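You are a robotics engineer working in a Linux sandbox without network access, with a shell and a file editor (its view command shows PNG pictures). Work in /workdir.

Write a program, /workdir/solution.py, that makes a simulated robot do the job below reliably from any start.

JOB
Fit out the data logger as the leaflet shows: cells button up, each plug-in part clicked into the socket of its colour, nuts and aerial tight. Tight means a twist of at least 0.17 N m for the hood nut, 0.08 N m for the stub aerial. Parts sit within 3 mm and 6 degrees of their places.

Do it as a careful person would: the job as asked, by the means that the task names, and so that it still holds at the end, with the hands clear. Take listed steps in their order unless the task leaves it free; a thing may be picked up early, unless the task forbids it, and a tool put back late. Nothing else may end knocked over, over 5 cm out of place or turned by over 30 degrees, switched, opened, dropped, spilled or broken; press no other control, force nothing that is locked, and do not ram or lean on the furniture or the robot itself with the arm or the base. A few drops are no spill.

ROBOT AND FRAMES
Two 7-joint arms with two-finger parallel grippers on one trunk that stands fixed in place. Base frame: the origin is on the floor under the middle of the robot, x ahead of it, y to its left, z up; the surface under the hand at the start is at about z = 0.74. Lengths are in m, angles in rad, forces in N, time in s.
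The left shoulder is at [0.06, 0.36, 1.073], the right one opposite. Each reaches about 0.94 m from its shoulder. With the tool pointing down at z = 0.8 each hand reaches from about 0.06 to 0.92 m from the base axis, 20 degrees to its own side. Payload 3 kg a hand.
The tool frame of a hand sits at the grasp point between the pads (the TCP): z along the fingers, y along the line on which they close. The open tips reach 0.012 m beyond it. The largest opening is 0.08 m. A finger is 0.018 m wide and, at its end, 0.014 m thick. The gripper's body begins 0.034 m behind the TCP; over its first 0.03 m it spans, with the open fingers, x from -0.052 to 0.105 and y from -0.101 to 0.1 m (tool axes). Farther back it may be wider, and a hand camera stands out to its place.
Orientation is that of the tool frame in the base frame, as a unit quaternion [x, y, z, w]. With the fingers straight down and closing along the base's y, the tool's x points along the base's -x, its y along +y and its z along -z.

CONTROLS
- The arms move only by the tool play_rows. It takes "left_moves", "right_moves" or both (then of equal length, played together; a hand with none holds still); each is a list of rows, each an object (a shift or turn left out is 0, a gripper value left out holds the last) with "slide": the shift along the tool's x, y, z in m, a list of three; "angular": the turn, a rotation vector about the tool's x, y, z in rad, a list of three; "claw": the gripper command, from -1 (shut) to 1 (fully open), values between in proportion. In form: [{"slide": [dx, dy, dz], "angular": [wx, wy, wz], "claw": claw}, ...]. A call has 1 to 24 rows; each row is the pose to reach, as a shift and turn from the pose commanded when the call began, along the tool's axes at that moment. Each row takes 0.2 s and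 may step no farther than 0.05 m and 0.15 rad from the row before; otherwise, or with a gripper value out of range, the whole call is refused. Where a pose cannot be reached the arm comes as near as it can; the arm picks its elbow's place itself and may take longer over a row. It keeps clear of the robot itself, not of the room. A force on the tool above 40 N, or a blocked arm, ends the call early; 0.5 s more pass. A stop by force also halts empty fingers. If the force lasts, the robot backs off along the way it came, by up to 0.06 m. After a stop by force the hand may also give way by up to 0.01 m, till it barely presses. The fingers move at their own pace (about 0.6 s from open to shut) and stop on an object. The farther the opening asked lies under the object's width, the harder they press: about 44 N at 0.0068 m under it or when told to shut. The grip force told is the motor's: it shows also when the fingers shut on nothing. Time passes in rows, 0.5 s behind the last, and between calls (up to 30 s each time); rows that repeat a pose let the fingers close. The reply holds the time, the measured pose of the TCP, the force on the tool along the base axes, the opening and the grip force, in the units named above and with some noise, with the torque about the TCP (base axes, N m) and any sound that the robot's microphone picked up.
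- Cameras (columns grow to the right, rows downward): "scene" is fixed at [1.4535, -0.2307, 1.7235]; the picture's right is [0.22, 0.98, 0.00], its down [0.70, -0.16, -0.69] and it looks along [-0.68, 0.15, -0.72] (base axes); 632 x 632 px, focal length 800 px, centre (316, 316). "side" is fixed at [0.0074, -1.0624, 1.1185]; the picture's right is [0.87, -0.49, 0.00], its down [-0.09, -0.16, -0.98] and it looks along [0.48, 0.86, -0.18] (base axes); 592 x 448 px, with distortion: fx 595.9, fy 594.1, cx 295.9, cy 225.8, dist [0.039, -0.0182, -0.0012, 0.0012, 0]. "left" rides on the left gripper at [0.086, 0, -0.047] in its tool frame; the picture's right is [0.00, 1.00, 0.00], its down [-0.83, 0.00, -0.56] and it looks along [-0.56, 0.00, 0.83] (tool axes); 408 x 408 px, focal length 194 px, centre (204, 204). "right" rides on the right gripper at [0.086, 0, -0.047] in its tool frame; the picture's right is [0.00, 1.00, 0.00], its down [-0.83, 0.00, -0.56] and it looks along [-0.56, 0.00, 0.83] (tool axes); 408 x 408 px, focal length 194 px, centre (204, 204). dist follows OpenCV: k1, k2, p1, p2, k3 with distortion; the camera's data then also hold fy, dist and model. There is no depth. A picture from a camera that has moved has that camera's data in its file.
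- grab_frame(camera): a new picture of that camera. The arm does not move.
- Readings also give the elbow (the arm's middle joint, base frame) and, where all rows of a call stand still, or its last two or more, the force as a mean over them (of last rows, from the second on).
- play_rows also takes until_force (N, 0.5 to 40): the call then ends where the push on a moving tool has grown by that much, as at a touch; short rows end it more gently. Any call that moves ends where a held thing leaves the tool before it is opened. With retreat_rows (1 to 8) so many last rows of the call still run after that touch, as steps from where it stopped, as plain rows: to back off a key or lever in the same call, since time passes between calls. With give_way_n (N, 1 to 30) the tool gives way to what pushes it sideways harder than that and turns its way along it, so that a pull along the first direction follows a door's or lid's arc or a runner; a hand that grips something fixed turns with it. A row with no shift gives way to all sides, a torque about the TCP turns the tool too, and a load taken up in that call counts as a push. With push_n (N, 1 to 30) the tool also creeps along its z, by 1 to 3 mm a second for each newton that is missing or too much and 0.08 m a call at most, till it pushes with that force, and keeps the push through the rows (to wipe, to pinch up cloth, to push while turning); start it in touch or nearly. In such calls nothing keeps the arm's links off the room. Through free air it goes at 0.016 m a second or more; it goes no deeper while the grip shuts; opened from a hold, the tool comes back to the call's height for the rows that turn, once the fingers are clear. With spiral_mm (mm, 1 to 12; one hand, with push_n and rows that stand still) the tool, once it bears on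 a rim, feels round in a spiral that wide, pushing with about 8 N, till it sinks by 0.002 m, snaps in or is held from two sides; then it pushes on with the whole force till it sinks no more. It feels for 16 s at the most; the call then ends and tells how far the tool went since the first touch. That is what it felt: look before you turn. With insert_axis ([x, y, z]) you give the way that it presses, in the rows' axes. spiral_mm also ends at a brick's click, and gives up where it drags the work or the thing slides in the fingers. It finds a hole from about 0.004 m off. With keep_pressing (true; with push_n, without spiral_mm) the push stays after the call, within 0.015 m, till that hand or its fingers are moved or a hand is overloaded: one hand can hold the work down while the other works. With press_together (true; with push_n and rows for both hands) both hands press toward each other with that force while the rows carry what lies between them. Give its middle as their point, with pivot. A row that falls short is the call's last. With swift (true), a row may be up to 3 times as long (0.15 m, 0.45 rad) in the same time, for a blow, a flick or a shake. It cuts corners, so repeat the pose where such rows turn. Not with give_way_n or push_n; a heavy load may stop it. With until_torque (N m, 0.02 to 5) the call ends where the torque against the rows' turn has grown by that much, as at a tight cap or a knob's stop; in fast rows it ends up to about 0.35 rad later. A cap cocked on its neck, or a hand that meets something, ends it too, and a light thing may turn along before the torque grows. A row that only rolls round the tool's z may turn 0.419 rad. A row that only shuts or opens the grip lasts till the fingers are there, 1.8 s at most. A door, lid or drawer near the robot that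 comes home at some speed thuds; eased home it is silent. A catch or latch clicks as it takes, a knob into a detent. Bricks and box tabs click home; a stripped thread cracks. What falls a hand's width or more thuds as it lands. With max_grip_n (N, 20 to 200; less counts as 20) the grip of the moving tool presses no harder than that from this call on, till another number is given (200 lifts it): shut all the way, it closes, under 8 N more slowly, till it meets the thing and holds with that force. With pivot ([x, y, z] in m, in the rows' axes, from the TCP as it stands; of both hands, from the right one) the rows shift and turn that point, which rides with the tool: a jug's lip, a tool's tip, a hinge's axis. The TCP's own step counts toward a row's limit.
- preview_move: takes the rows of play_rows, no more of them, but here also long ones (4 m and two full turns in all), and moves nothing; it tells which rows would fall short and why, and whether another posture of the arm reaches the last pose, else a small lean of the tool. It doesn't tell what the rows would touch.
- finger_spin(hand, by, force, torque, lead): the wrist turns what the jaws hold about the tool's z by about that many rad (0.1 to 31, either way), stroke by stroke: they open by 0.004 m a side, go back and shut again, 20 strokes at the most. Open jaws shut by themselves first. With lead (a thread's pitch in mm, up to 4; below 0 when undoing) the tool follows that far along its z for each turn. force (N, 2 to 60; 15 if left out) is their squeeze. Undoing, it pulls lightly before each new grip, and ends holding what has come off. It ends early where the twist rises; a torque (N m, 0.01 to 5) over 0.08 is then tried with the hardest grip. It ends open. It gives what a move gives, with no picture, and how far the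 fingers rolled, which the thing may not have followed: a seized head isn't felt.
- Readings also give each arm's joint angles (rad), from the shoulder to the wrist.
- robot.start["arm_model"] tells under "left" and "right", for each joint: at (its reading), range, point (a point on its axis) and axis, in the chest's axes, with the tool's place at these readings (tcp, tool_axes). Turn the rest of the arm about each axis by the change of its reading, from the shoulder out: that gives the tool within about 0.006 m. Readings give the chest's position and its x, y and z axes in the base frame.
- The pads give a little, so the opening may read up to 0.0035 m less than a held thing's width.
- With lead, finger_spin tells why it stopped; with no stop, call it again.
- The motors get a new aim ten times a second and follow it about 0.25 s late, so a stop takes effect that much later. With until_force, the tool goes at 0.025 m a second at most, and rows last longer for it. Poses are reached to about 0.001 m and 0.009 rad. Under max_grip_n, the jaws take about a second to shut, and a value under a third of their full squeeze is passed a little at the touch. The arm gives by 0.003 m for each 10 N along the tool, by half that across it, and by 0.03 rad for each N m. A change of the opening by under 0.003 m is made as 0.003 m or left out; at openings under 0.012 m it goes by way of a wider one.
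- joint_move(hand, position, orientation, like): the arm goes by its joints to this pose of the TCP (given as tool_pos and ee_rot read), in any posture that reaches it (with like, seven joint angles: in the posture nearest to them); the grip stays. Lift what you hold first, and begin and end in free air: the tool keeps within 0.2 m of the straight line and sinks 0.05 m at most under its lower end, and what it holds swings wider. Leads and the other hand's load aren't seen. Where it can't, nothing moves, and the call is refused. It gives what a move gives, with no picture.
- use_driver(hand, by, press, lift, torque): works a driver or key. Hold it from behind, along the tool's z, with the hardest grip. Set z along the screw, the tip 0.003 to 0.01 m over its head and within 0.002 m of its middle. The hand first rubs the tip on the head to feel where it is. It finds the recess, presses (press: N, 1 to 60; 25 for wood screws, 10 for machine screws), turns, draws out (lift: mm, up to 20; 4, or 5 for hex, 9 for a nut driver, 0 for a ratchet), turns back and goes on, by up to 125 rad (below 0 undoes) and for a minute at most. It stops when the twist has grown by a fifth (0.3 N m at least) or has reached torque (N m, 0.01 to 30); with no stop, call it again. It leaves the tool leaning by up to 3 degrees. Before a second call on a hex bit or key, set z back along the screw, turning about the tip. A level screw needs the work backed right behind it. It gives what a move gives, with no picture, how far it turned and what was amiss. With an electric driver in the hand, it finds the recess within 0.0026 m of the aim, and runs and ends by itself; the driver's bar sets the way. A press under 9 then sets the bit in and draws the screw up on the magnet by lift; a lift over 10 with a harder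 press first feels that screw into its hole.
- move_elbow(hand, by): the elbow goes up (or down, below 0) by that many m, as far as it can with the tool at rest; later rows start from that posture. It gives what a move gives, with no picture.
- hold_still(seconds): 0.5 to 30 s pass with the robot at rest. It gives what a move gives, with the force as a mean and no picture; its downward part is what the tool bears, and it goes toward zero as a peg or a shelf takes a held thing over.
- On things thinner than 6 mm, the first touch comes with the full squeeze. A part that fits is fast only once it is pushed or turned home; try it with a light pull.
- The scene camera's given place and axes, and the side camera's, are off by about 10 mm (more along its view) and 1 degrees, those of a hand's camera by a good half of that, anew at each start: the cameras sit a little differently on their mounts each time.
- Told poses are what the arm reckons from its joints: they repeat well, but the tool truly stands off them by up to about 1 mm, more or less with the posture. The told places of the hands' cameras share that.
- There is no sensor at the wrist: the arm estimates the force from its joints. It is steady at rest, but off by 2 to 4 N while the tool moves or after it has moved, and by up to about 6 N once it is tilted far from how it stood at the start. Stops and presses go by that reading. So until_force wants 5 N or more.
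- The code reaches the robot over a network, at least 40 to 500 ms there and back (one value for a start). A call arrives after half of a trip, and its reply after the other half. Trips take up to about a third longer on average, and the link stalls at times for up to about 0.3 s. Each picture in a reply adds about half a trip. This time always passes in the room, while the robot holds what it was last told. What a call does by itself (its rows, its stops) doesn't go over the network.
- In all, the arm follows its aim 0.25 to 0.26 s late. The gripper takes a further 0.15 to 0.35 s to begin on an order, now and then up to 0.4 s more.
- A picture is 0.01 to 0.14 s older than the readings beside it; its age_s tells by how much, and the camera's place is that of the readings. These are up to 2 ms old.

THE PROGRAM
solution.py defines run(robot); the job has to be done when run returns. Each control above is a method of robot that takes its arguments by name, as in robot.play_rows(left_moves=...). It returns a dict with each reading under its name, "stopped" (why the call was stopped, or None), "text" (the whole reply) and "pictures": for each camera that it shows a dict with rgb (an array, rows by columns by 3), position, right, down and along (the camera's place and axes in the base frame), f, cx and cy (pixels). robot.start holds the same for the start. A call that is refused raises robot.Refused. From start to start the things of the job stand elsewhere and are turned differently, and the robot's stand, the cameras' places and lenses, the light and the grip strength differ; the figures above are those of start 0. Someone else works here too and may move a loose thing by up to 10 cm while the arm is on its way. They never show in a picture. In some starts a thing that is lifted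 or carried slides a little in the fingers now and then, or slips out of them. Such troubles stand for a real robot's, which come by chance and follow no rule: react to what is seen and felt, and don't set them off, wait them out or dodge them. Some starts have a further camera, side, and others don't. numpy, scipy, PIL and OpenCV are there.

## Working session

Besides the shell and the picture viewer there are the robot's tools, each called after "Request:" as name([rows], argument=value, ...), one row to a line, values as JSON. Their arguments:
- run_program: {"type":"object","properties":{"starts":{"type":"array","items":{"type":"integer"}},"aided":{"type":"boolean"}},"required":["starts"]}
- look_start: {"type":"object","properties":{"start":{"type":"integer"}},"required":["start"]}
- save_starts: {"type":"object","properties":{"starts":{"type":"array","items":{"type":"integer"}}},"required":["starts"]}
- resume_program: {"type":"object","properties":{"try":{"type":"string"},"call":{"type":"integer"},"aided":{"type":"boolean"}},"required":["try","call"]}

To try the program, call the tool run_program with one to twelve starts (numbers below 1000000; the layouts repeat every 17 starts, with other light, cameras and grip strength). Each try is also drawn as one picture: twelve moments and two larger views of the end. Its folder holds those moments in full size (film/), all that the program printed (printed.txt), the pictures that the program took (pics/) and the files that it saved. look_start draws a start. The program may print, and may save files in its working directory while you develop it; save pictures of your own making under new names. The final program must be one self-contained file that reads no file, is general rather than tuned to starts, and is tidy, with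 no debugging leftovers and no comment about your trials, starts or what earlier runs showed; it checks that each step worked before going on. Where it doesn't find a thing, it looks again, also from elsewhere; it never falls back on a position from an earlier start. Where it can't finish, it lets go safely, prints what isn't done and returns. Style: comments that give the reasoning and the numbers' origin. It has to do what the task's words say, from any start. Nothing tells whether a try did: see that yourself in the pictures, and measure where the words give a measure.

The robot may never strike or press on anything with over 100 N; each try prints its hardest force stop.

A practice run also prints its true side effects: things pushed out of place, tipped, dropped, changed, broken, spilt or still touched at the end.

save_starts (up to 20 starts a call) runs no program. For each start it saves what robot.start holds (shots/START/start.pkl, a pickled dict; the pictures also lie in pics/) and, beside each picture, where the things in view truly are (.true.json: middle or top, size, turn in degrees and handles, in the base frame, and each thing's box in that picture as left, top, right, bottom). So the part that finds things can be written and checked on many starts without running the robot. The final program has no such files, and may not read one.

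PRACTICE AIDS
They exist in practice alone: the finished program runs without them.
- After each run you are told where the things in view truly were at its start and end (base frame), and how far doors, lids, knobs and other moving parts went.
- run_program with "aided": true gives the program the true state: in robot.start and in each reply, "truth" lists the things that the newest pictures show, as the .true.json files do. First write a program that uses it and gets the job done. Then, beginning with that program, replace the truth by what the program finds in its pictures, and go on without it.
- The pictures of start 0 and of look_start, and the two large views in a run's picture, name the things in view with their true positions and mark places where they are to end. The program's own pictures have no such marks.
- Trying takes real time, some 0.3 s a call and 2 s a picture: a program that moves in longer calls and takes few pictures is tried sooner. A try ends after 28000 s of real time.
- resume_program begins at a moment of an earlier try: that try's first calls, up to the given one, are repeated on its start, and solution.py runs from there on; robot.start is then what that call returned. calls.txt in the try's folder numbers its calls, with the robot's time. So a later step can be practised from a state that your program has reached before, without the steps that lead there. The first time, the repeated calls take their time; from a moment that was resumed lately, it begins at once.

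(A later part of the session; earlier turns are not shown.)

Request:
run_program(starts=[12,1,4,6,7,8,10,11], aided=true)

```text
start 12: the program ran to its end; ended at 2024 s after 1028 calls; force stops 0; side effects: none; picture: runs/016_start12/film.png
truly, at the start (base frame, m): lithium cell middle [0.79, -0.117, 0.775], turned 175.0 degrees; lithium cell middle [0.865, -0.18, 0.775], turned -90.0 degrees; lithium cell middle [0.846, -0.238, 0.775], turned 2.0 degrees; lithium cell middle [0.88, -0.307, 0.775], turned -87.0 degrees; desiccant canister middle [0.758, -0.165, 0.768], turned -74.0 degrees; circuit board middle [0.857, 0.04, 0.768], turned -90.0 degrees; logger hood middle [0.745, 0.305, 0.797], turned 0.0 degrees; terminal plug middle [0.618, -0.28, 0.756], turned 93.0 degrees; terminal plug middle [0.664, -0.134, 0.756], turned 49.0 degrees; terminal plug middle [0.663, -0.176, 0.756], turned 58.0 degrees; terminal plug middle [0.497, -0.179, 0.746], turned 72.0 degrees; blade fuse middle [0.467, -0.14, 0.746], turned -174.0 degrees; memory module middle [0.656, -0.386, 0.746], turned -106.0 degrees; radio module middle [0.741, -0.25, 0.756], turned -15.0 degrees; hood nut middle [0.804, -0.252, 0.76], turned 50.0 degrees; hood nut middle [0.793, -0.298, 0.76], turned -121.0 degrees
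truly, at the end (base frame, m): lithium cell middle [0.746, 0.119, 0.784], turned 159.0 degrees; lithium cell middle [0.746, -0.001, 0.784], turned -154.0 degrees; lithium cell middle [0.746, 0.08, 0.784], turned -60.0 degrees; lithium cell middle [0.746, 0.04, 0.784], turned -129.0 degrees; desiccant canister middle [0.745, -0.041, 0.776], turned -65.0 degrees; circuit board middle [0.678, 0.04, 0.776], turned -90.0 degrees; logger hood middle [0.709, 0.039, 0.805], turned -90.0 degrees; terminal plug middle [0.672, 0.112, 0.786], turned 90.0 degrees; terminal plug middle [0.672, 0.09, 0.786], turned 91.0 degrees; terminal plug middle [0.672, 0.066, 0.786], turned 90.0 degrees; terminal plug middle [0.672, 0.043, 0.786], turned 90.0 degrees; blade fuse middle [0.672, 0.021, 0.784], turned 90.0 degrees; memory module middle [0.672, -0.002, 0.789], turned 90.0 degrees; radio module middle [0.672, -0.03, 0.791], turned 90.0 degrees; hood nut middle [0.71, 0.15, 0.834], turned -16.0 degrees; hood nut middle [0.71, -0.072, 0.834], turned -115.0 degrees

start 1: the program ran to its end; ended at 1740 s after 1102 calls; force stops 0; side effects: none; picture: runs/016_start1/film.png
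truly, at the start (base frame, m): lithium cell middle [0.702, 0.25, 0.775], turned -5.0 degrees; lithium cell middle [0.783, -0.042, 0.775], turned -134.0 degrees; lithium cell middle [0.848, -0.168, 0.765], turned -34.0 degrees; lithium cell middle [0.677, -0.286, 0.765], turned -130.0 degrees; desiccant canister middle [0.681, -0.144, 0.768], turned 91.0 degrees; circuit board middle [0.757, 0.09, 0.768], turned -90.0 degrees; logger hood middle [0.645, 0.355, 0.797], turned 0.0 degrees; terminal plug middle [0.594, -0.318, 0.746], turned 123.0 degrees; terminal plug middle [0.515, -0.083, 0.756], turned 109.0 degrees; terminal plug middle [0.551, -0.149, 0.756], turned 15.0 degrees; terminal plug middle [0.472, -0.099, 0.746], turned -26.0 degrees; blade fuse middle [0.465, -0.142, 0.746], turned 17.0 degrees; memory module middle [0.497, -0.288, 0.746], turned -57.0 degrees; radio module middle [0.671, -0.093, 0.756], turned -72.0 degrees; hood nut middle [0.734, -0.09, 0.76], turned -63.0 degrees; hood nut middle [0.643, -0.232, 0.76], turned 148.0 degrees
truly, at the end (base frame, m): lithium cell middle [0.646, 0.17, 0.784], turned 43.0 degrees; lithium cell middle [0.647, 0.05, 0.784], turned -134.0 degrees; lithium cell middle [0.647, 0.091, 0.784], turned 138.0 degrees; lithium cell middle [0.647, 0.13, 0.784], turned -43.0 degrees; desiccant canister middle [0.647, 0.01, 0.776], turned 111.0 degrees; circuit board middle [0.58, 0.091, 0.776], turned -90.0 degrees; logger hood middle [0.61, 0.091, 0.809], turned -90.0 degrees; terminal plug middle [0.574, 0.163, 0.786], turned 90.0 degrees; terminal plug middle [0.574, 0.14, 0.786], turned 90.0 degrees; terminal plug middle [0.574, 0.117, 0.786], turned 90.0 degrees; terminal plug middle [0.574, 0.094,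 0.786], turned 90.0 degrees; blade fuse middle [0.574, 0.072, 0.785], turned 90.0 degrees; memory module middle [0.574, 0.048, 0.789], turned 90.0 degrees; radio module middle [0.574, 0.02, 0.791], turned 90.0 degrees; hood nut middle [0.736, -0.093, 0.76], turned -60.0 degrees; hood nut middle [0.643, -0.232, 0.76], turned 148.0 degrees
SKIPPED hood
Giving up, as dev stop. Not done: hood, nut 1, nut 2, aerial.

start 4: the program ran to its end; ended at 1859 s after 1005 calls; force stops 1, the hardest at 40 N; side effects: none; picture: runs/016_start4/film.png
truly, at the start (base frame, m): lithium cell middle [0.785, -0.135, 0.775], turned -104.0 degrees; lithium cell middle [0.632, -0.074, 0.775], turned 67.0 degrees; lithium cell middle [0.765, -0.185, 0.775], turned -90.0 degrees; lithium cell middle [0.802, -0.261, 0.775], turned -88.0 degrees; desiccant canister middle [0.679, -0.196, 0.768], turned -114.0 degrees; circuit board middle [0.757, 0.09, 0.768], turned -90.0 degrees; logger hood middle [0.705, 0.398, 0.796], turned -2.0 degrees; terminal plug middle [0.504, -0.221, 0.756], turned -12.0 degrees; terminal plug middle [0.558, -0.129, 0.756], turned 100.0 degrees; terminal plug middle [0.59, -0.12, 0.763], turned -90.0 degrees; terminal plug middle [0.468, -0.114, 0.746], turned -48.0 degrees; blade fuse middle [0.543, -0.089, 0.756], turned -179.0 degrees; memory module middle [0.568, -0.294, 0.746], turned 143.0 degrees; radio module middle [0.697, -0.152, 0.756], turned -63.0 degrees; hood nut middle [0.692, -0.102, 0.76], turned -137.0 degrees; hood nut middle [0.72, -0.227, 0.76], turned -179.0 degrees
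truly, at the end (base frame, m): lithium cell middle [0.645, 0.09, 0.784], turned -81.0 degrees; lithium cell middle [0.645, 0.17, 0.784], turned 86.0 degrees; lithium cell middle [0.645, 0.13, 0.784], turned -75.0 degrees; lithium cell middle [0.644, 0.05, 0.784], turned -66.0 degrees; desiccant canister middle [0.644, 0.01, 0.776], turned -76.0 degrees; circuit board middle [0.577, 0.089, 0.776], turned -90.0 degrees; logger hood middle [0.609, 0.09, 0.805], turned -90.0 degrees; terminal plug middle [0.571, 0.161, 0.786], turned 90.0 degrees; terminal plug middle [0.571, 0.138, 0.786], turned -90.0 degrees; terminal plug middle [0.571, 0.115, 0.786], turned 90.0 degrees; terminal plug middle [0.571, 0.093, 0.786], turned 90.0 degrees; blade fuse middle [0.571, 0.07, 0.784], turned 90.0 degrees; memory module middle [0.57, 0.047, 0.79], turned 89.0 degrees; radio module middle [0.57, 0.018, 0.792], turned 90.0 degrees; hood nut middle [0.609, 0.201, 0.834], turned 13.0 degrees; hood nut middle [0.608, -0.021, 0.834], turned -171.0 degrees

start 6: the program ran to its end; ended at 1398 s after 935 calls; force stops 1, the hardest at 40 N; side effects: none; picture: runs/016_start6/film.png
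truly, at the start (base frame, m): lithium cell middle [0.838, -0.153, 0.775], turned -40.0 degrees; lithium cell middle [0.815, -0.23, 0.775], turned -90.0 degrees; lithium cell middle [0.889, -0.272, 0.765], turned -61.0 degrees; lithium cell middle [0.778, -0.384, 0.765], turned -12.0 degrees; desiccant canister middle [0.778, -0.229, 0.768], turned 5.0 degrees; circuit board middle [0.807, -0.01, 0.768], turned -90.0 degrees; logger hood middle [0.695, 0.255, 0.797], turned 0.0 degrees; terminal plug middle [0.651, -0.352, 0.756], turned -55.0 degrees; terminal plug middle [0.536, -0.23, 0.756], turned 46.0 degrees; terminal plug middle [0.634, -0.177, 0.756], turned -141.0 degrees; terminal plug middle [0.54, -0.196, 0.756], turned 158.0 degrees; blade fuse middle [0.518, -0.276, 0.751], turned -107.0 degrees; memory module middle [0.452, -0.403, 0.746], turned -125.0 degrees; radio module middle [0.732, -0.2, 0.756], turned 96.0 degrees; hood nut middle [0.688, -0.202, 0.76], turned -36.0 degrees; hood nut middle [0.7, -0.324, 0.76], turned 101.0 degrees
truly, at the end (base frame, m): lithium cell middle [0.696, -0.01, 0.784], turned -178.0 degrees; lithium cell middle [0.697, 0.069, 0.784], turned -30.0 degrees; lithium cell middle [0.889, -0.272, 0.765], turned -61.0 degrees; lithium cell middle [0.696, 0.029, 0.784], turned 47.0 degrees; desiccant canister middle [0.697, -0.091, 0.776], turned 18.0 degrees; circuit board middle [0.629, -0.01, 0.776], turned -90.0 degrees; logger hood middle [0.695, 0.118, 0.824], turned -46.0 degrees; terminal plug middle [0.623, 0.062, 0.786], turned 90.0 degrees; terminal plug middle [0.623, 0.039, 0.786], turned 90.0 degrees; terminal plug middle [0.623, 0.016, 0.786], turned -90.0 degrees; terminal plug middle [0.623,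 -0.007, 0.786], turned 90.0 degrees; blade fuse middle [0.623, -0.029, 0.784], turned 90.0 degrees; memory module middle [0.623, -0.052, 0.789], turned 90.0 degrees; radio module middle [0.623, -0.08, 0.791], turned 90.0 degrees; hood nut middle [0.688, -0.202, 0.76], turned -36.0 degrees; hood nut middle [0.7, -0.324, 0.76], turned 101.0 degrees
SKIPPED cell 4
SKIPPED hood
Giving up, as dev stop. Not done: hood, nut 1, nut 2, aerial.

start 7: the program ran to its end; ended at 1977 s after 1098 calls; force stops 0; side effects: logger cell on the floor; picture: runs/016_start7/film.png
truly, at the start (base frame, m): lithium cell middle [0.775, -0.21, 0.775], turned 92.0 degrees; lithium cell middle [0.766, -0.261, 0.775], turned -76.0 degrees; lithium cell middle [0.755, -0.321, 0.775], turned -6.0 degrees; lithium cell middle [0.67, -0.458, 0.753], turned 3.0 degrees; desiccant canister middle [0.723, -0.453, 0.75], turned -178.0 degrees; circuit board middle [0.757, -0.06, 0.768], turned -90.0 degrees; logger hood middle [0.645, 0.205, 0.797], turned 0.0 degrees; terminal plug middle [0.554, -0.381, 0.756], turned -67.0 degrees; terminal plug middle [0.524, -0.239, 0.756], turned 12.0 degrees; terminal plug middle [0.552, -0.272, 0.756], turned 167.0 degrees; terminal plug middle [0.571, -0.309, 0.756], turned 158.0 degrees; blade fuse middle [0.589, -0.229, 0.756], turned -82.0 degrees; memory module middle [0.461, -0.426, 0.746], turned 136.0 degrees; radio module middle [0.653, -0.352, 0.756], turned -78.0 degrees; hood nut middle [0.707, -0.264, 0.76], turned -143.0 degrees; hood nut middle [0.663, -0.259, 0.76], turned 159.0 degrees
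truly, at the end (base frame, m): lithium cell middle [0.647, 0.02, 0.784], turned 142.0 degrees; lithium cell middle [0.647, -0.02, 0.784], turned -42.0 degrees; lithium cell middle [0.646, -0.06, 0.784], turned 31.0 degrees; lithium cell middle [0.016, 0.301, 0.013], turned 111.0 degrees; desiccant canister middle [0.646, -0.14, 0.776], turned 180.0 degrees; circuit board middle [0.578, -0.059, 0.776], turned -90.0 degrees; logger hood middle [0.61, -0.06, 0.805], turned -90.0 degrees; terminal plug middle [0.572, 0.013, 0.786], turned 90.0 degrees; terminal plug middle [0.572, -0.01, 0.786], turned 90.0 degrees; terminal plug middle [0.572, -0.034, 0.786], turned 89.0 degrees; terminal plug middle [0.572, -0.057, 0.786], turned 90.0 degrees; blade fuse middle [0.572, -0.078, 0.784], turned 90.0 degrees; memory module middle [0.572, -0.102, 0.79], turned 90.0 degrees; radio module middle [0.572, -0.13, 0.791], turned 90.0 degrees; hood nut middle [0.611, 0.051, 0.834], turned -103.0 degrees; hood nut middle [0.609, -0.171, 0.834], turned 116.0 degrees
SKIPPED cell 4

start 8: the program ran to its end; ended at 1597 s after 830 calls; force stops 0; side effects: none; picture: runs/016_start8/film.png
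truly, at the start (base frame, m): lithium cell middle [0.793, -0.181, 0.775], turned -109.0 degrees; lithium cell middle [0.765, -0.23, 0.775], turned -90.0 degrees; lithium cell middle [0.82, -0.262, 0.765], turned -32.0 degrees; lithium cell middle [0.808, -0.406, 0.753], turned -173.0 degrees; desiccant canister middle [0.633, -0.325, 0.768], turned 120.0 degrees; circuit board middle [0.757, -0.01, 0.768], turned -90.0 degrees; logger hood middle [0.645, 0.255, 0.797], turned 0.0 degrees; terminal plug middle [0.442, -0.308, 0.746], turned 21.0 degrees; terminal plug middle [0.388, -0.201, 0.746], turned 150.0 degrees; terminal plug middle [0.59, -0.22, 0.763], turned -90.0 degrees; terminal plug middle [0.5, -0.293, 0.756], turned 19.0 degrees; blade fuse middle [0.547, -0.177, 0.756], turned 47.0 degrees; memory module middle [0.615, -0.421, 0.746], turned -10.0 degrees; radio module middle [0.648, -0.207, 0.756], turned 7.0 degrees; hood nut middle [0.644, -0.244, 0.76], turned 45.0 degrees; hood nut middle [0.705, -0.24, 0.76], turned -90.0 degrees
truly, at the end (base frame, m): lithium cell middle [0.646, 0.071, 0.784], turned -52.0 degrees; lithium cell middle [0.647, 0.03, 0.784], turned -68.0 degrees; lithium cell middle [0.647, -0.01, 0.784], turned -47.0 degrees; lithium cell middle [0.647, -0.05, 0.784], turned -75.0 degrees; desiccant canister middle [0.647, -0.09, 0.776], turned 145.0 degrees; circuit board middle [0.579, -0.01, 0.776], turned -90.0 degrees; logger hood middle [0.61, -0.01, 0.805], turned -90.0 degrees; terminal plug middle [0.572, 0.062, 0.786], turned 89.0 degrees; terminal plug middle [0.572, 0.039, 0.786], turned 90.0 degrees; terminal plug middle [0.573, 0.017, 0.786], turned -90.0 degrees; terminal plug middle [0.573, -0.007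, 0.786], turned 90.0 degrees; blade fuse middle [0.573, -0.029, 0.785], turned 90.0 degrees; memory module middle [0.573, -0.052, 0.79], turned 90.0 degrees; radio module middle [0.573, -0.081, 0.792], turned 90.0 degrees; hood nut middle [0.61, -0.121, 0.834], turned 15.0 degrees; hood nut middle [0.61, 0.101, 0.834], turned -95.0 degrees

start 10: the program ran to its end; ended at 2033 s after 1061 calls; force stops 0; side effects: none; picture: runs/016_start10/film.png
truly, at the start (base frame, m): lithium cell middle [0.801, -0.049, 0.775], turned -1.0 degrees; lithium cell middle [0.736, -0.069, 0.775], turned -79.0 degrees; lithium cell middle [0.874, -0.165, 0.765], turned -134.0 degrees; lithium cell middle [0.844, -0.312, 0.753], turned -8.0 degrees; desiccant canister middle [0.773, -0.245, 0.768], turned 86.0 degrees; circuit board middle [0.807, 0.09, 0.768], turned -90.0 degrees; logger hood middle [0.685, 0.322, 0.797], turned 175.0 degrees; terminal plug middle [0.518, -0.279, 0.746], turned 45.0 degrees; terminal plug middle [0.54, -0.165, 0.756], turned -91.0 degrees; terminal plug middle [0.64, -0.12, 0.763], turned -90.0 degrees; terminal plug middle [0.615, -0.117, 0.756], turned -81.0 degrees; blade fuse middle [0.558, -0.088, 0.756], turned 0.0 degrees; memory module middle [0.611, -0.281, 0.746], turned -72.0 degrees; radio module middle [0.681, -0.119, 0.756], turned -35.0 degrees; hood nut middle [0.714, -0.265, 0.76], turned 167.0 degrees; hood nut middle [0.732, -0.181, 0.76], turned 30.0 degrees
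truly, at the end (base frame, m): lithium cell middle [0.696, 0.09, 0.784], turned -158.0 degrees; lithium cell middle [0.695, 0.13, 0.784], turned -135.0 degrees; lithium cell middle [0.695, 0.05, 0.784], turned 85.0 degrees; lithium cell middle [0.695, 0.17, 0.784], turned 60.0 degrees; desiccant canister middle [0.696, 0.01, 0.776], turned 113.0 degrees; circuit board middle [0.627, 0.089, 0.776], turned -90.0 degrees; logger hood middle [0.659, 0.091, 0.805], turned 90.0 degrees; terminal plug middle [0.621, 0.161, 0.786], turned 90.0 degrees; terminal plug middle [0.621, 0.138, 0.786], turned 90.0 degrees; terminal plug middle [0.621, 0.115, 0.786], turned -90.0 degrees; terminal plug middle [0.621, 0.092, 0.786], turned 90.0 degrees; blade fuse middle [0.621, 0.07, 0.784], turned 90.0 degrees; memory module middle [0.621, 0.047, 0.789], turned 90.0 degrees; radio module middle [0.621, 0.02, 0.792], turned 91.0 degrees; hood nut middle [0.659, 0.201, 0.834], turned 142.0 degrees; hood nut middle [0.66, -0.021, 0.834], turned 38.0 degrees

start 11: the program ran to its end; ended at 1770 s after 1014 calls; force stops 0; side effects: none; picture: runs/016_start11/film.png
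truly, at the start (base frame, m): lithium cell middle [0.761, -0.039, 0.775], turned 65.0 degrees; lithium cell middle [0.765, -0.13, 0.775], turned -90.0 degrees; lithium cell middle [0.846, -0.175, 0.765], turned -135.0 degrees; lithium cell middle [0.802, -0.284, 0.765], turned 70.0 degrees; desiccant canister middle [0.719, -0.144, 0.768], turned -74.0 degrees; circuit board middle [0.757, 0.09, 0.768], turned -90.0 degrees; logger hood middle [0.674, 0.389, 0.797], turned -3.0 degrees; terminal plug middle [0.401, -0.222, 0.746], turned 64.0 degrees; terminal plug middle [0.561, -0.137, 0.756], turned -173.0 degrees; terminal plug middle [0.544, -0.096, 0.756], turned -103.0 degrees; terminal plug middle [0.507, -0.11, 0.756], turned -174.0 degrees; blade fuse middle [0.51, -0.077, 0.756], turned 70.0 degrees; memory module middle [0.567, -0.267, 0.756], turned -64.0 degrees; radio module middle [0.628, -0.277, 0.753], turned -115.0 degrees; hood nut middle [0.705, -0.085, 0.76], turned -90.0 degrees; hood nut middle [0.667, -0.098, 0.76], turned 80.0 degrees
truly, at the end (base frame, m): lithium cell middle [0.647, 0.089, 0.784], turned 87.0 degrees; lithium cell middle [0.647, 0.129, 0.784], turned -68.0 degrees; lithium cell middle [0.647, 0.049, 0.784], turned 74.0 degrees; lithium cell middle [0.648, 0.17, 0.784], turned 134.0 degrees; desiccant canister middle [0.645, 0.015, 0.78], turned 139.0 degrees; circuit board middle [0.579, 0.089, 0.776], turned -90.0 degrees; logger hood middle [0.619, 0.122, 0.821], turned -86.0 degrees; terminal plug middle [0.573, 0.162, 0.786], turned 90.0 degrees; terminal plug middle [0.573, 0.138, 0.786], turned 90.0 degrees; terminal plug middle [0.573, 0.115, 0.786], turned 90.0 degrees; terminal plug middle [0.573, 0.092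, 0.786], turned 90.0 degrees; blade fuse middle [0.573, 0.07, 0.784], turned 90.0 degrees; memory module middle [0.573, 0.047, 0.789], turned 90.0 degrees; radio module middle [0.573, 0.019, 0.792], turned 92.0 degrees; hood nut middle [0.705, -0.085, 0.76], turned -90.0 degrees; hood nut middle [0.667, -0.098, 0.76], turned 80.0 degrees
SKIPPED hood
Giving up, as dev stop. Not done: hood, nut 1, nut 2, aerial.
```

```bash
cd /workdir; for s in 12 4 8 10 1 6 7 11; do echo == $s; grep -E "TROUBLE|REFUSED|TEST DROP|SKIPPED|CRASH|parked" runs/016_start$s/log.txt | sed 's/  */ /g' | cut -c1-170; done
```

```text
== 12
[ 163.3 c87 p24] parked circuit board [469.1 59.7 737.5] q 0.32 ERR [ 1.1 -0.2 -31.9] tilt 0/7
[ 212.8 c115 p29] parked cell [519.2 30.7 765.1] q 0.47 ERR [ -0.8 2.7 -29.9] tilt 0/0
[ 318.1 c176 p40] parked cell [519.7 29.9 765.2] q 0.53 ERR [ -1.3 0.9 -28.8] tilt 0/0
[ 414.5 c236 p51] parked cell [519.2 31. 765.2] q 0.51 ERR [ -1.8 3. -28.8] tilt 0/1
[ 508.1 c298 p62] parked cell [519.4 30.4 765.2] q 0.52 ERR [ 0.4 2.4 -28.8] tilt 0/1
[ 684.7 c425 p87] REFUSED joint_move it found no way there; nothing moved
[ 785.7 c488 p98] parked yellow plug [469.3 59.5 745.2] q 0.55 ERR [ -0.7 -0.5 -31.8] tilt 90/89
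[ 834.9 c517 p103] parked white plug [419.3 30.3 744.9] q 0.23 ERR [ -0.7 0.3 -32.1] tilt 90/90
[ 987.4 c615 p118] TROUBLE in confirm : the yellow plug is not home yet
[1109.9 c695 p130] parked radio module [469.6 59.9 745.8] q 0.06 ERR [ -1.4 0.9 -31.2] tilt 90/89
[1440.3 c902 p165] parked nut [469.4 59.9 749.9] q 0.61 ERR [ -0.6 0.9 -31.2] tilt 0/1
== 4
[ 422.0 c295 p66] parked blue plug [420.7 60.1 745.1] q 0.48 ERR [ 0.7 0.1 -30.9] tilt 90/90
[ 516.5 c361 p77] TROUBLE in pick : the right arm fell short
[ 525.4 c364 p77] TROUBLE in travel : the white plug has twisted in the fingers
[ 531.4 c371 p78] parked white plug [420.1 60.4 751.3] q 0.10 ERR [ 0.1 0.4 -28.7] tilt 0/1
[ 679.5 c475 p95] parked red plug [420. 59.4 745.3] q 0.59 ERR [ 0. -1.6 -30.7] tilt 90/89
[ 790.4 c551 p107] parked radio module [419.9 60.3 744.7] q 0.15 ERR [ -0.1 0.3 -31.3] tilt 90/90
[1064.2 c740 p137] TROUBLE in confirm : the hood is not in its place
[1643.3 c918 p177] TROUBLE in fetch : the aerial is not where it was
[1697.5 c955 p185] parked aerial [420.3 60.4 751.2] q 0.51
== 8
[ 491.5 c336 p73] REFUSED joint_move it found no way there; nothing moved
[ 668.5 c459 p92] REFUSED joint_move it found no way there; nothing moved
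[ 742.8 c508 p99] REFUSED joint_move it found no way there; nothing moved
[ 812.8 c554 p106] REFUSED joint_move it found no way there; nothing moved
[ 897.4 c613 p114] parked fuse [419.8 60.5 745.5] q 0.61 ERR [ -0.2 0.5 -30.5] tilt 90/91
== 10
[ 245.9 c142 p35] parked cell [470.5 60.5 765. ] q 0.47 ERR [ 0.5 1.5 -29. ] tilt 0/1
[ 345.6 c204 p46] parked cell [471.1 60.2 765.2] q 0.66 ERR [ 1.1 -0.8 -30.8] tilt 0/0
[ 441.0 c266 p57] parked cell [470.1 59.3 765.3] q 0.57 ERR [ 0.1 -1.7 -29.7] tilt 0/0
[ 564.3 c351 p73] TEST DROP circuit board [688.1 107.2 865. ]
[ 568.6 c354 p73] TROUBLE in travel : the circuit board has left the fingers
[ 688.2 c440 p93] parked blue plug [471.7 60.2 744.4] q 0.52 ERR [ 1.7 -0.8 -33.6] tilt 90/90
[ 898.9 c580 p116] REFUSED joint_move it found no way there; nothing moved
[1067.7 c686 p131] parked memory module [470.6 60.6 745.6] q 0.59 ERR [ 0.6 0.6 -31.4] tilt 90/89
[1127.5 c724 p137] TEST DROP memory module [588.6 41.8 862.8]
[1132.0 c727 p137] TROUBLE in travel : the memory module has left the fingers
[1186.3 c766 p145] parked memory module [470.3 60.7 744.4] q 0.54 ERR [ 0.3 -0.3 -31.6] tilt 90/90
[1439.1 c933 p173] parked nut [470.2 58.8 749.6] q 0.59 ERR [ 0.2 -2.2 -30.5] tilt 0/1
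== 1
[ 188.0 c113 p29] TEST DROP cell [665.1 88.7 855.9]
[ 193.3 c116 p29] TROUBLE in travel : the cell has left the fingers
[ 238.5 c141 p36] TROUBLE in pick : the cell seems to have moved
[ 295.3 c172 p43] TROUBLE in travel : the cell has left the fingers
[ 429.3 c255 p59] parked cell [419.6 61.1 765.2] q 0.52 ERR [ -0.4 1.1 -29.8] tilt 0/0
[ 524.7 c317 p70] parked cell [421. 60.4 752. ] q 0.17 ERR [ 2. 0.4 -31. ] tilt 90/91
[ 758.7 c465 p98] parked blue plug [419.6 59.6 745.1] q 0.63 ERR [ -0.4 -0.4 -30.9] tilt 90/90
[ 820.8 c502 p104] TEST DROP blue plug [547.3 88.2 835.6]
[ 825.4 c505 p104] TROUBLE in travel : the blue plug has left the fingers
[ 955.8 c588 p119] parked white plug [419.6 60.2 744.2] q 0.19 ERR [ -0.4 0.2 -31.8] tilt 90/90
[1292.0 c803 p152] parked memory module [420. 60.4 745.4] q 0.53 ERR [ 0. 0.4 -31.6] tilt 90/90
[1416.8 c878 p164] parked fuse [419.4 59.9 745.1] q 0.59 ERR [ -0.6 -0.1 -31.9] tilt 90/90
[1547.6 c967 p180] TROUBLE in confirm : the hood is not in its place
[1735.4 c1096 p221] REFUSED joint_move it found no way there; nothing moved
[1735.4 c1097 p221] REFUSED joint_move it found no way there; nothing moved
[1735.4 c1098 p221] REFUSED joint_move it found no way there; nothing moved
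[1739.6 c1100 p221] REFUSED joint_move it found no way there; nothing moved
[1739.6 c1101 p221] REFUSED joint_move it found no way there; nothing moved
[1739.6 c1102 p221] REFUSED joint_move it found no way there; nothing moved
[1739.6 c1102 p221] TROUBLE in travel : every move of the left arm was refused
[1739.6 c1102 p221] TROUBLE in advance : no hood is to be seen
[1739.6 c1102 p221] SKIPPED hood
== 6
[ 255.6 c158 p39] parked cell [470.9 60.1 764.9] q 0.59 ERR [ 1.9 0.1 -31.1] tilt 0/0
[ 326.9 c204 p48] TROUBLE in fetch : the cell is not where it was
[ 495.1 c335 p90] TROUBLE in advance : no cell is to be seen
[ 495.1 c335 p90] SKIPPED cell 4
[ 624.9 c428 p110] parked blue plug [470.6 60.1 744.1] q 0.48 ERR [ 1.6 -0.9 -32.9] tilt 90/90
[ 750.3 c506 p122] parked white plug [470.5 60.2 744.6] q 0.20 ERR [ 1.5 0.2 -30.4] tilt 90/90
[ 810.9 c546 p128] TEST DROP white plug [578. 14.4 859.6]
[ 815.0 c549 p128] TROUBLE in travel : the white plug has left the fingers
[ 863.2 c584 p136] parked white plug [470.6 60.5 746.1] q 0.06 ERR [ 2.6 0.5 -29.9] tilt 90/90
[ 964.6 c653 p147] REFUSED joint_move it found no way there; nothing moved
[1047.7 c709 p155] parked red plug [470.6 59.3 743.6] q 0.47 ERR [ 0.6 -1.7 -32.4] tilt 90/90
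[1376.7 c918 p187] TEST DROP hood [693.5 122.1 932.1]
[1381.1 c921 p187] TROUBLE in travel : the hood has left the fingers
[1387.2 c926 p188] TROUBLE in travel : stopped (left hand): the arm was blocked; the commanded pose is now the measured one
[1391.1 c930 p189] TROUBLE in travel : stopped (left hand): the arm was blocked; the commanded pose is now the measured one
[1394.8 c934 p190] TROUBLE in travel : stopped (left hand): the force on the tool passed its limit at 40 N (the readings are from after the stop); the commanded pose is n
[1394.8 c934 p190] SKIPPED hood
== 7
[ 282.0 c192 p43] TROUBLE in travel : the cell has left the fingers
[ 427.0 c315 p82] REFUSED joint_move it found no way there; nothing moved
[ 431.1 c317 p82] REFUSED joint_move it found no way there; nothing moved
[ 433.6 c319 p82] REFUSED joint_move it found no way there; nothing moved
[ 433.6 c320 p82] REFUSED joint_move it found no way there; nothing moved
[ 433.6 c321 p82] REFUSED joint_move it found no way there; nothing moved
[ 433.6 c321 p82] TROUBLE in travel : every move of the right arm was refused
[ 446.1 c331 p85] TROUBLE in advance : no cell is to be seen
[ 446.1 c331 p85] SKIPPED cell 4
[ 626.3 c446 p107] parked blue plug [419.6 59.8 745.6] q 0.62 ERR [ -0.4 -0.2 -32.4] tilt 90/90
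[ 740.0 c523 p119] parked white plug [420.2 60.2 745.8] q 0.30 ERR [ 0.2 0.2 -30.2] tilt 90/89
[ 846.6 c596 p130] REFUSED joint_move it found no way there; nothing moved
[ 936.0 c651 p138] parked red plug [419.2 59.7 745. ] q 0.63 ERR [ -0.8 -0.3 -31. ] tilt 90/89
[1194.8 c820 p164] parked fuse [420.6 60.4 745.2] q 0.57 ERR [ 0.6 0.4 -30.8] tilt 90/89
[1761.6 c1006 p196] TROUBLE in travel : the aerial has left the fingers
[1828.3 c1054 p208] TROUBLE in hand_over : the aerial has slid too far to be handed over
[1839.7 c1063 p209] parked aerial [419.6 59.4 853.4] q 0.56
== 11
[ 208.2 c112 p29] TROUBLE in pick : the fingers closed to 0 mm, not 26 mm
[ 368.8 c209 p46] parked cell [420.5 60.2 764.9] q 0.50 ERR [ 0.5 -0.8 -31.1] tilt 0/0
[ 457.8 c264 p56] TEST DROP desiccant canister [663.8 -21.4 824.9]
[ 463.5 c267 p56] TROUBLE in travel : the desiccant canister has left the fingers
[ 556.1 c314 p67] parked desiccant canister [420.3 61.1 749. ] q 0.52 ERR [ 0.1 2. -30. ] tilt 90/90
[ 758.5 c432 p89] parked blue plug [420.2 59.8 744.3] q 0.57 ERR [ -0.8 0.8 -31.7] tilt 90/89
[ 919.7 c521 p104] parked fuse [419.9 60.7 744.8] q 0.28 ERR [ -0.1 -0.3 -32.2] tilt 90/90
[ 966.3 c550 p109] parked white plug [420. -0.3 745.1] q 0.32 ERR [ 0. -0.3 -30.9] tilt 90/89
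[1083.5 c623 p121] parked yellow plug [419.9 -0.2 744.9] q 0.63 ERR [ -0.1 -0.2 -30.1] tilt 90/89
[1188.4 c688 p132] REFUSED joint_move it found no way there; nothing moved
[1293.4 c746 p140] parked radio module [420.1 -0. 747.3] q 0.20 ERR [ 0.1 29. -40.7] tilt 90/118
[1326.0 c765 p144] REFUSED joint_move it found no way there; nothing moved
[1361.3 c783 p146] TEST DROP radio module [555.6 21.9 832.1]
[1366.2 c786 p146] TROUBLE in travel : the radio module has left the fingers
[1531.5 c882 p164] parked memory module [420.3 0.3 744.1] q 0.56 ERR [ 0.3 0.3 -32.9] tilt 90/90
[1740.2 c997 p182] TEST DROP hood [622.7 117.7 937.7]
[1745.5 c1000 p182] TROUBLE in travel : the hood has left the fingers
[1753.9 c1005 p183] TROUBLE in travel : stopped (left hand): the arm was blocked (hand on something outside); the commanded pose is now the measured one
[1760.5 c1009 p184] TROUBLE in travel : stopped (left hand): the arm was blocked (hand on something outside); the commanded pose is now the measured one
[1767.2 c1013 p185] TROUBLE in travel : stopped (left hand): the arm was blocked (hand on something outside); the commanded pose is now the measured one
[1767.2 c1013 p185] SKIPPED hood
```

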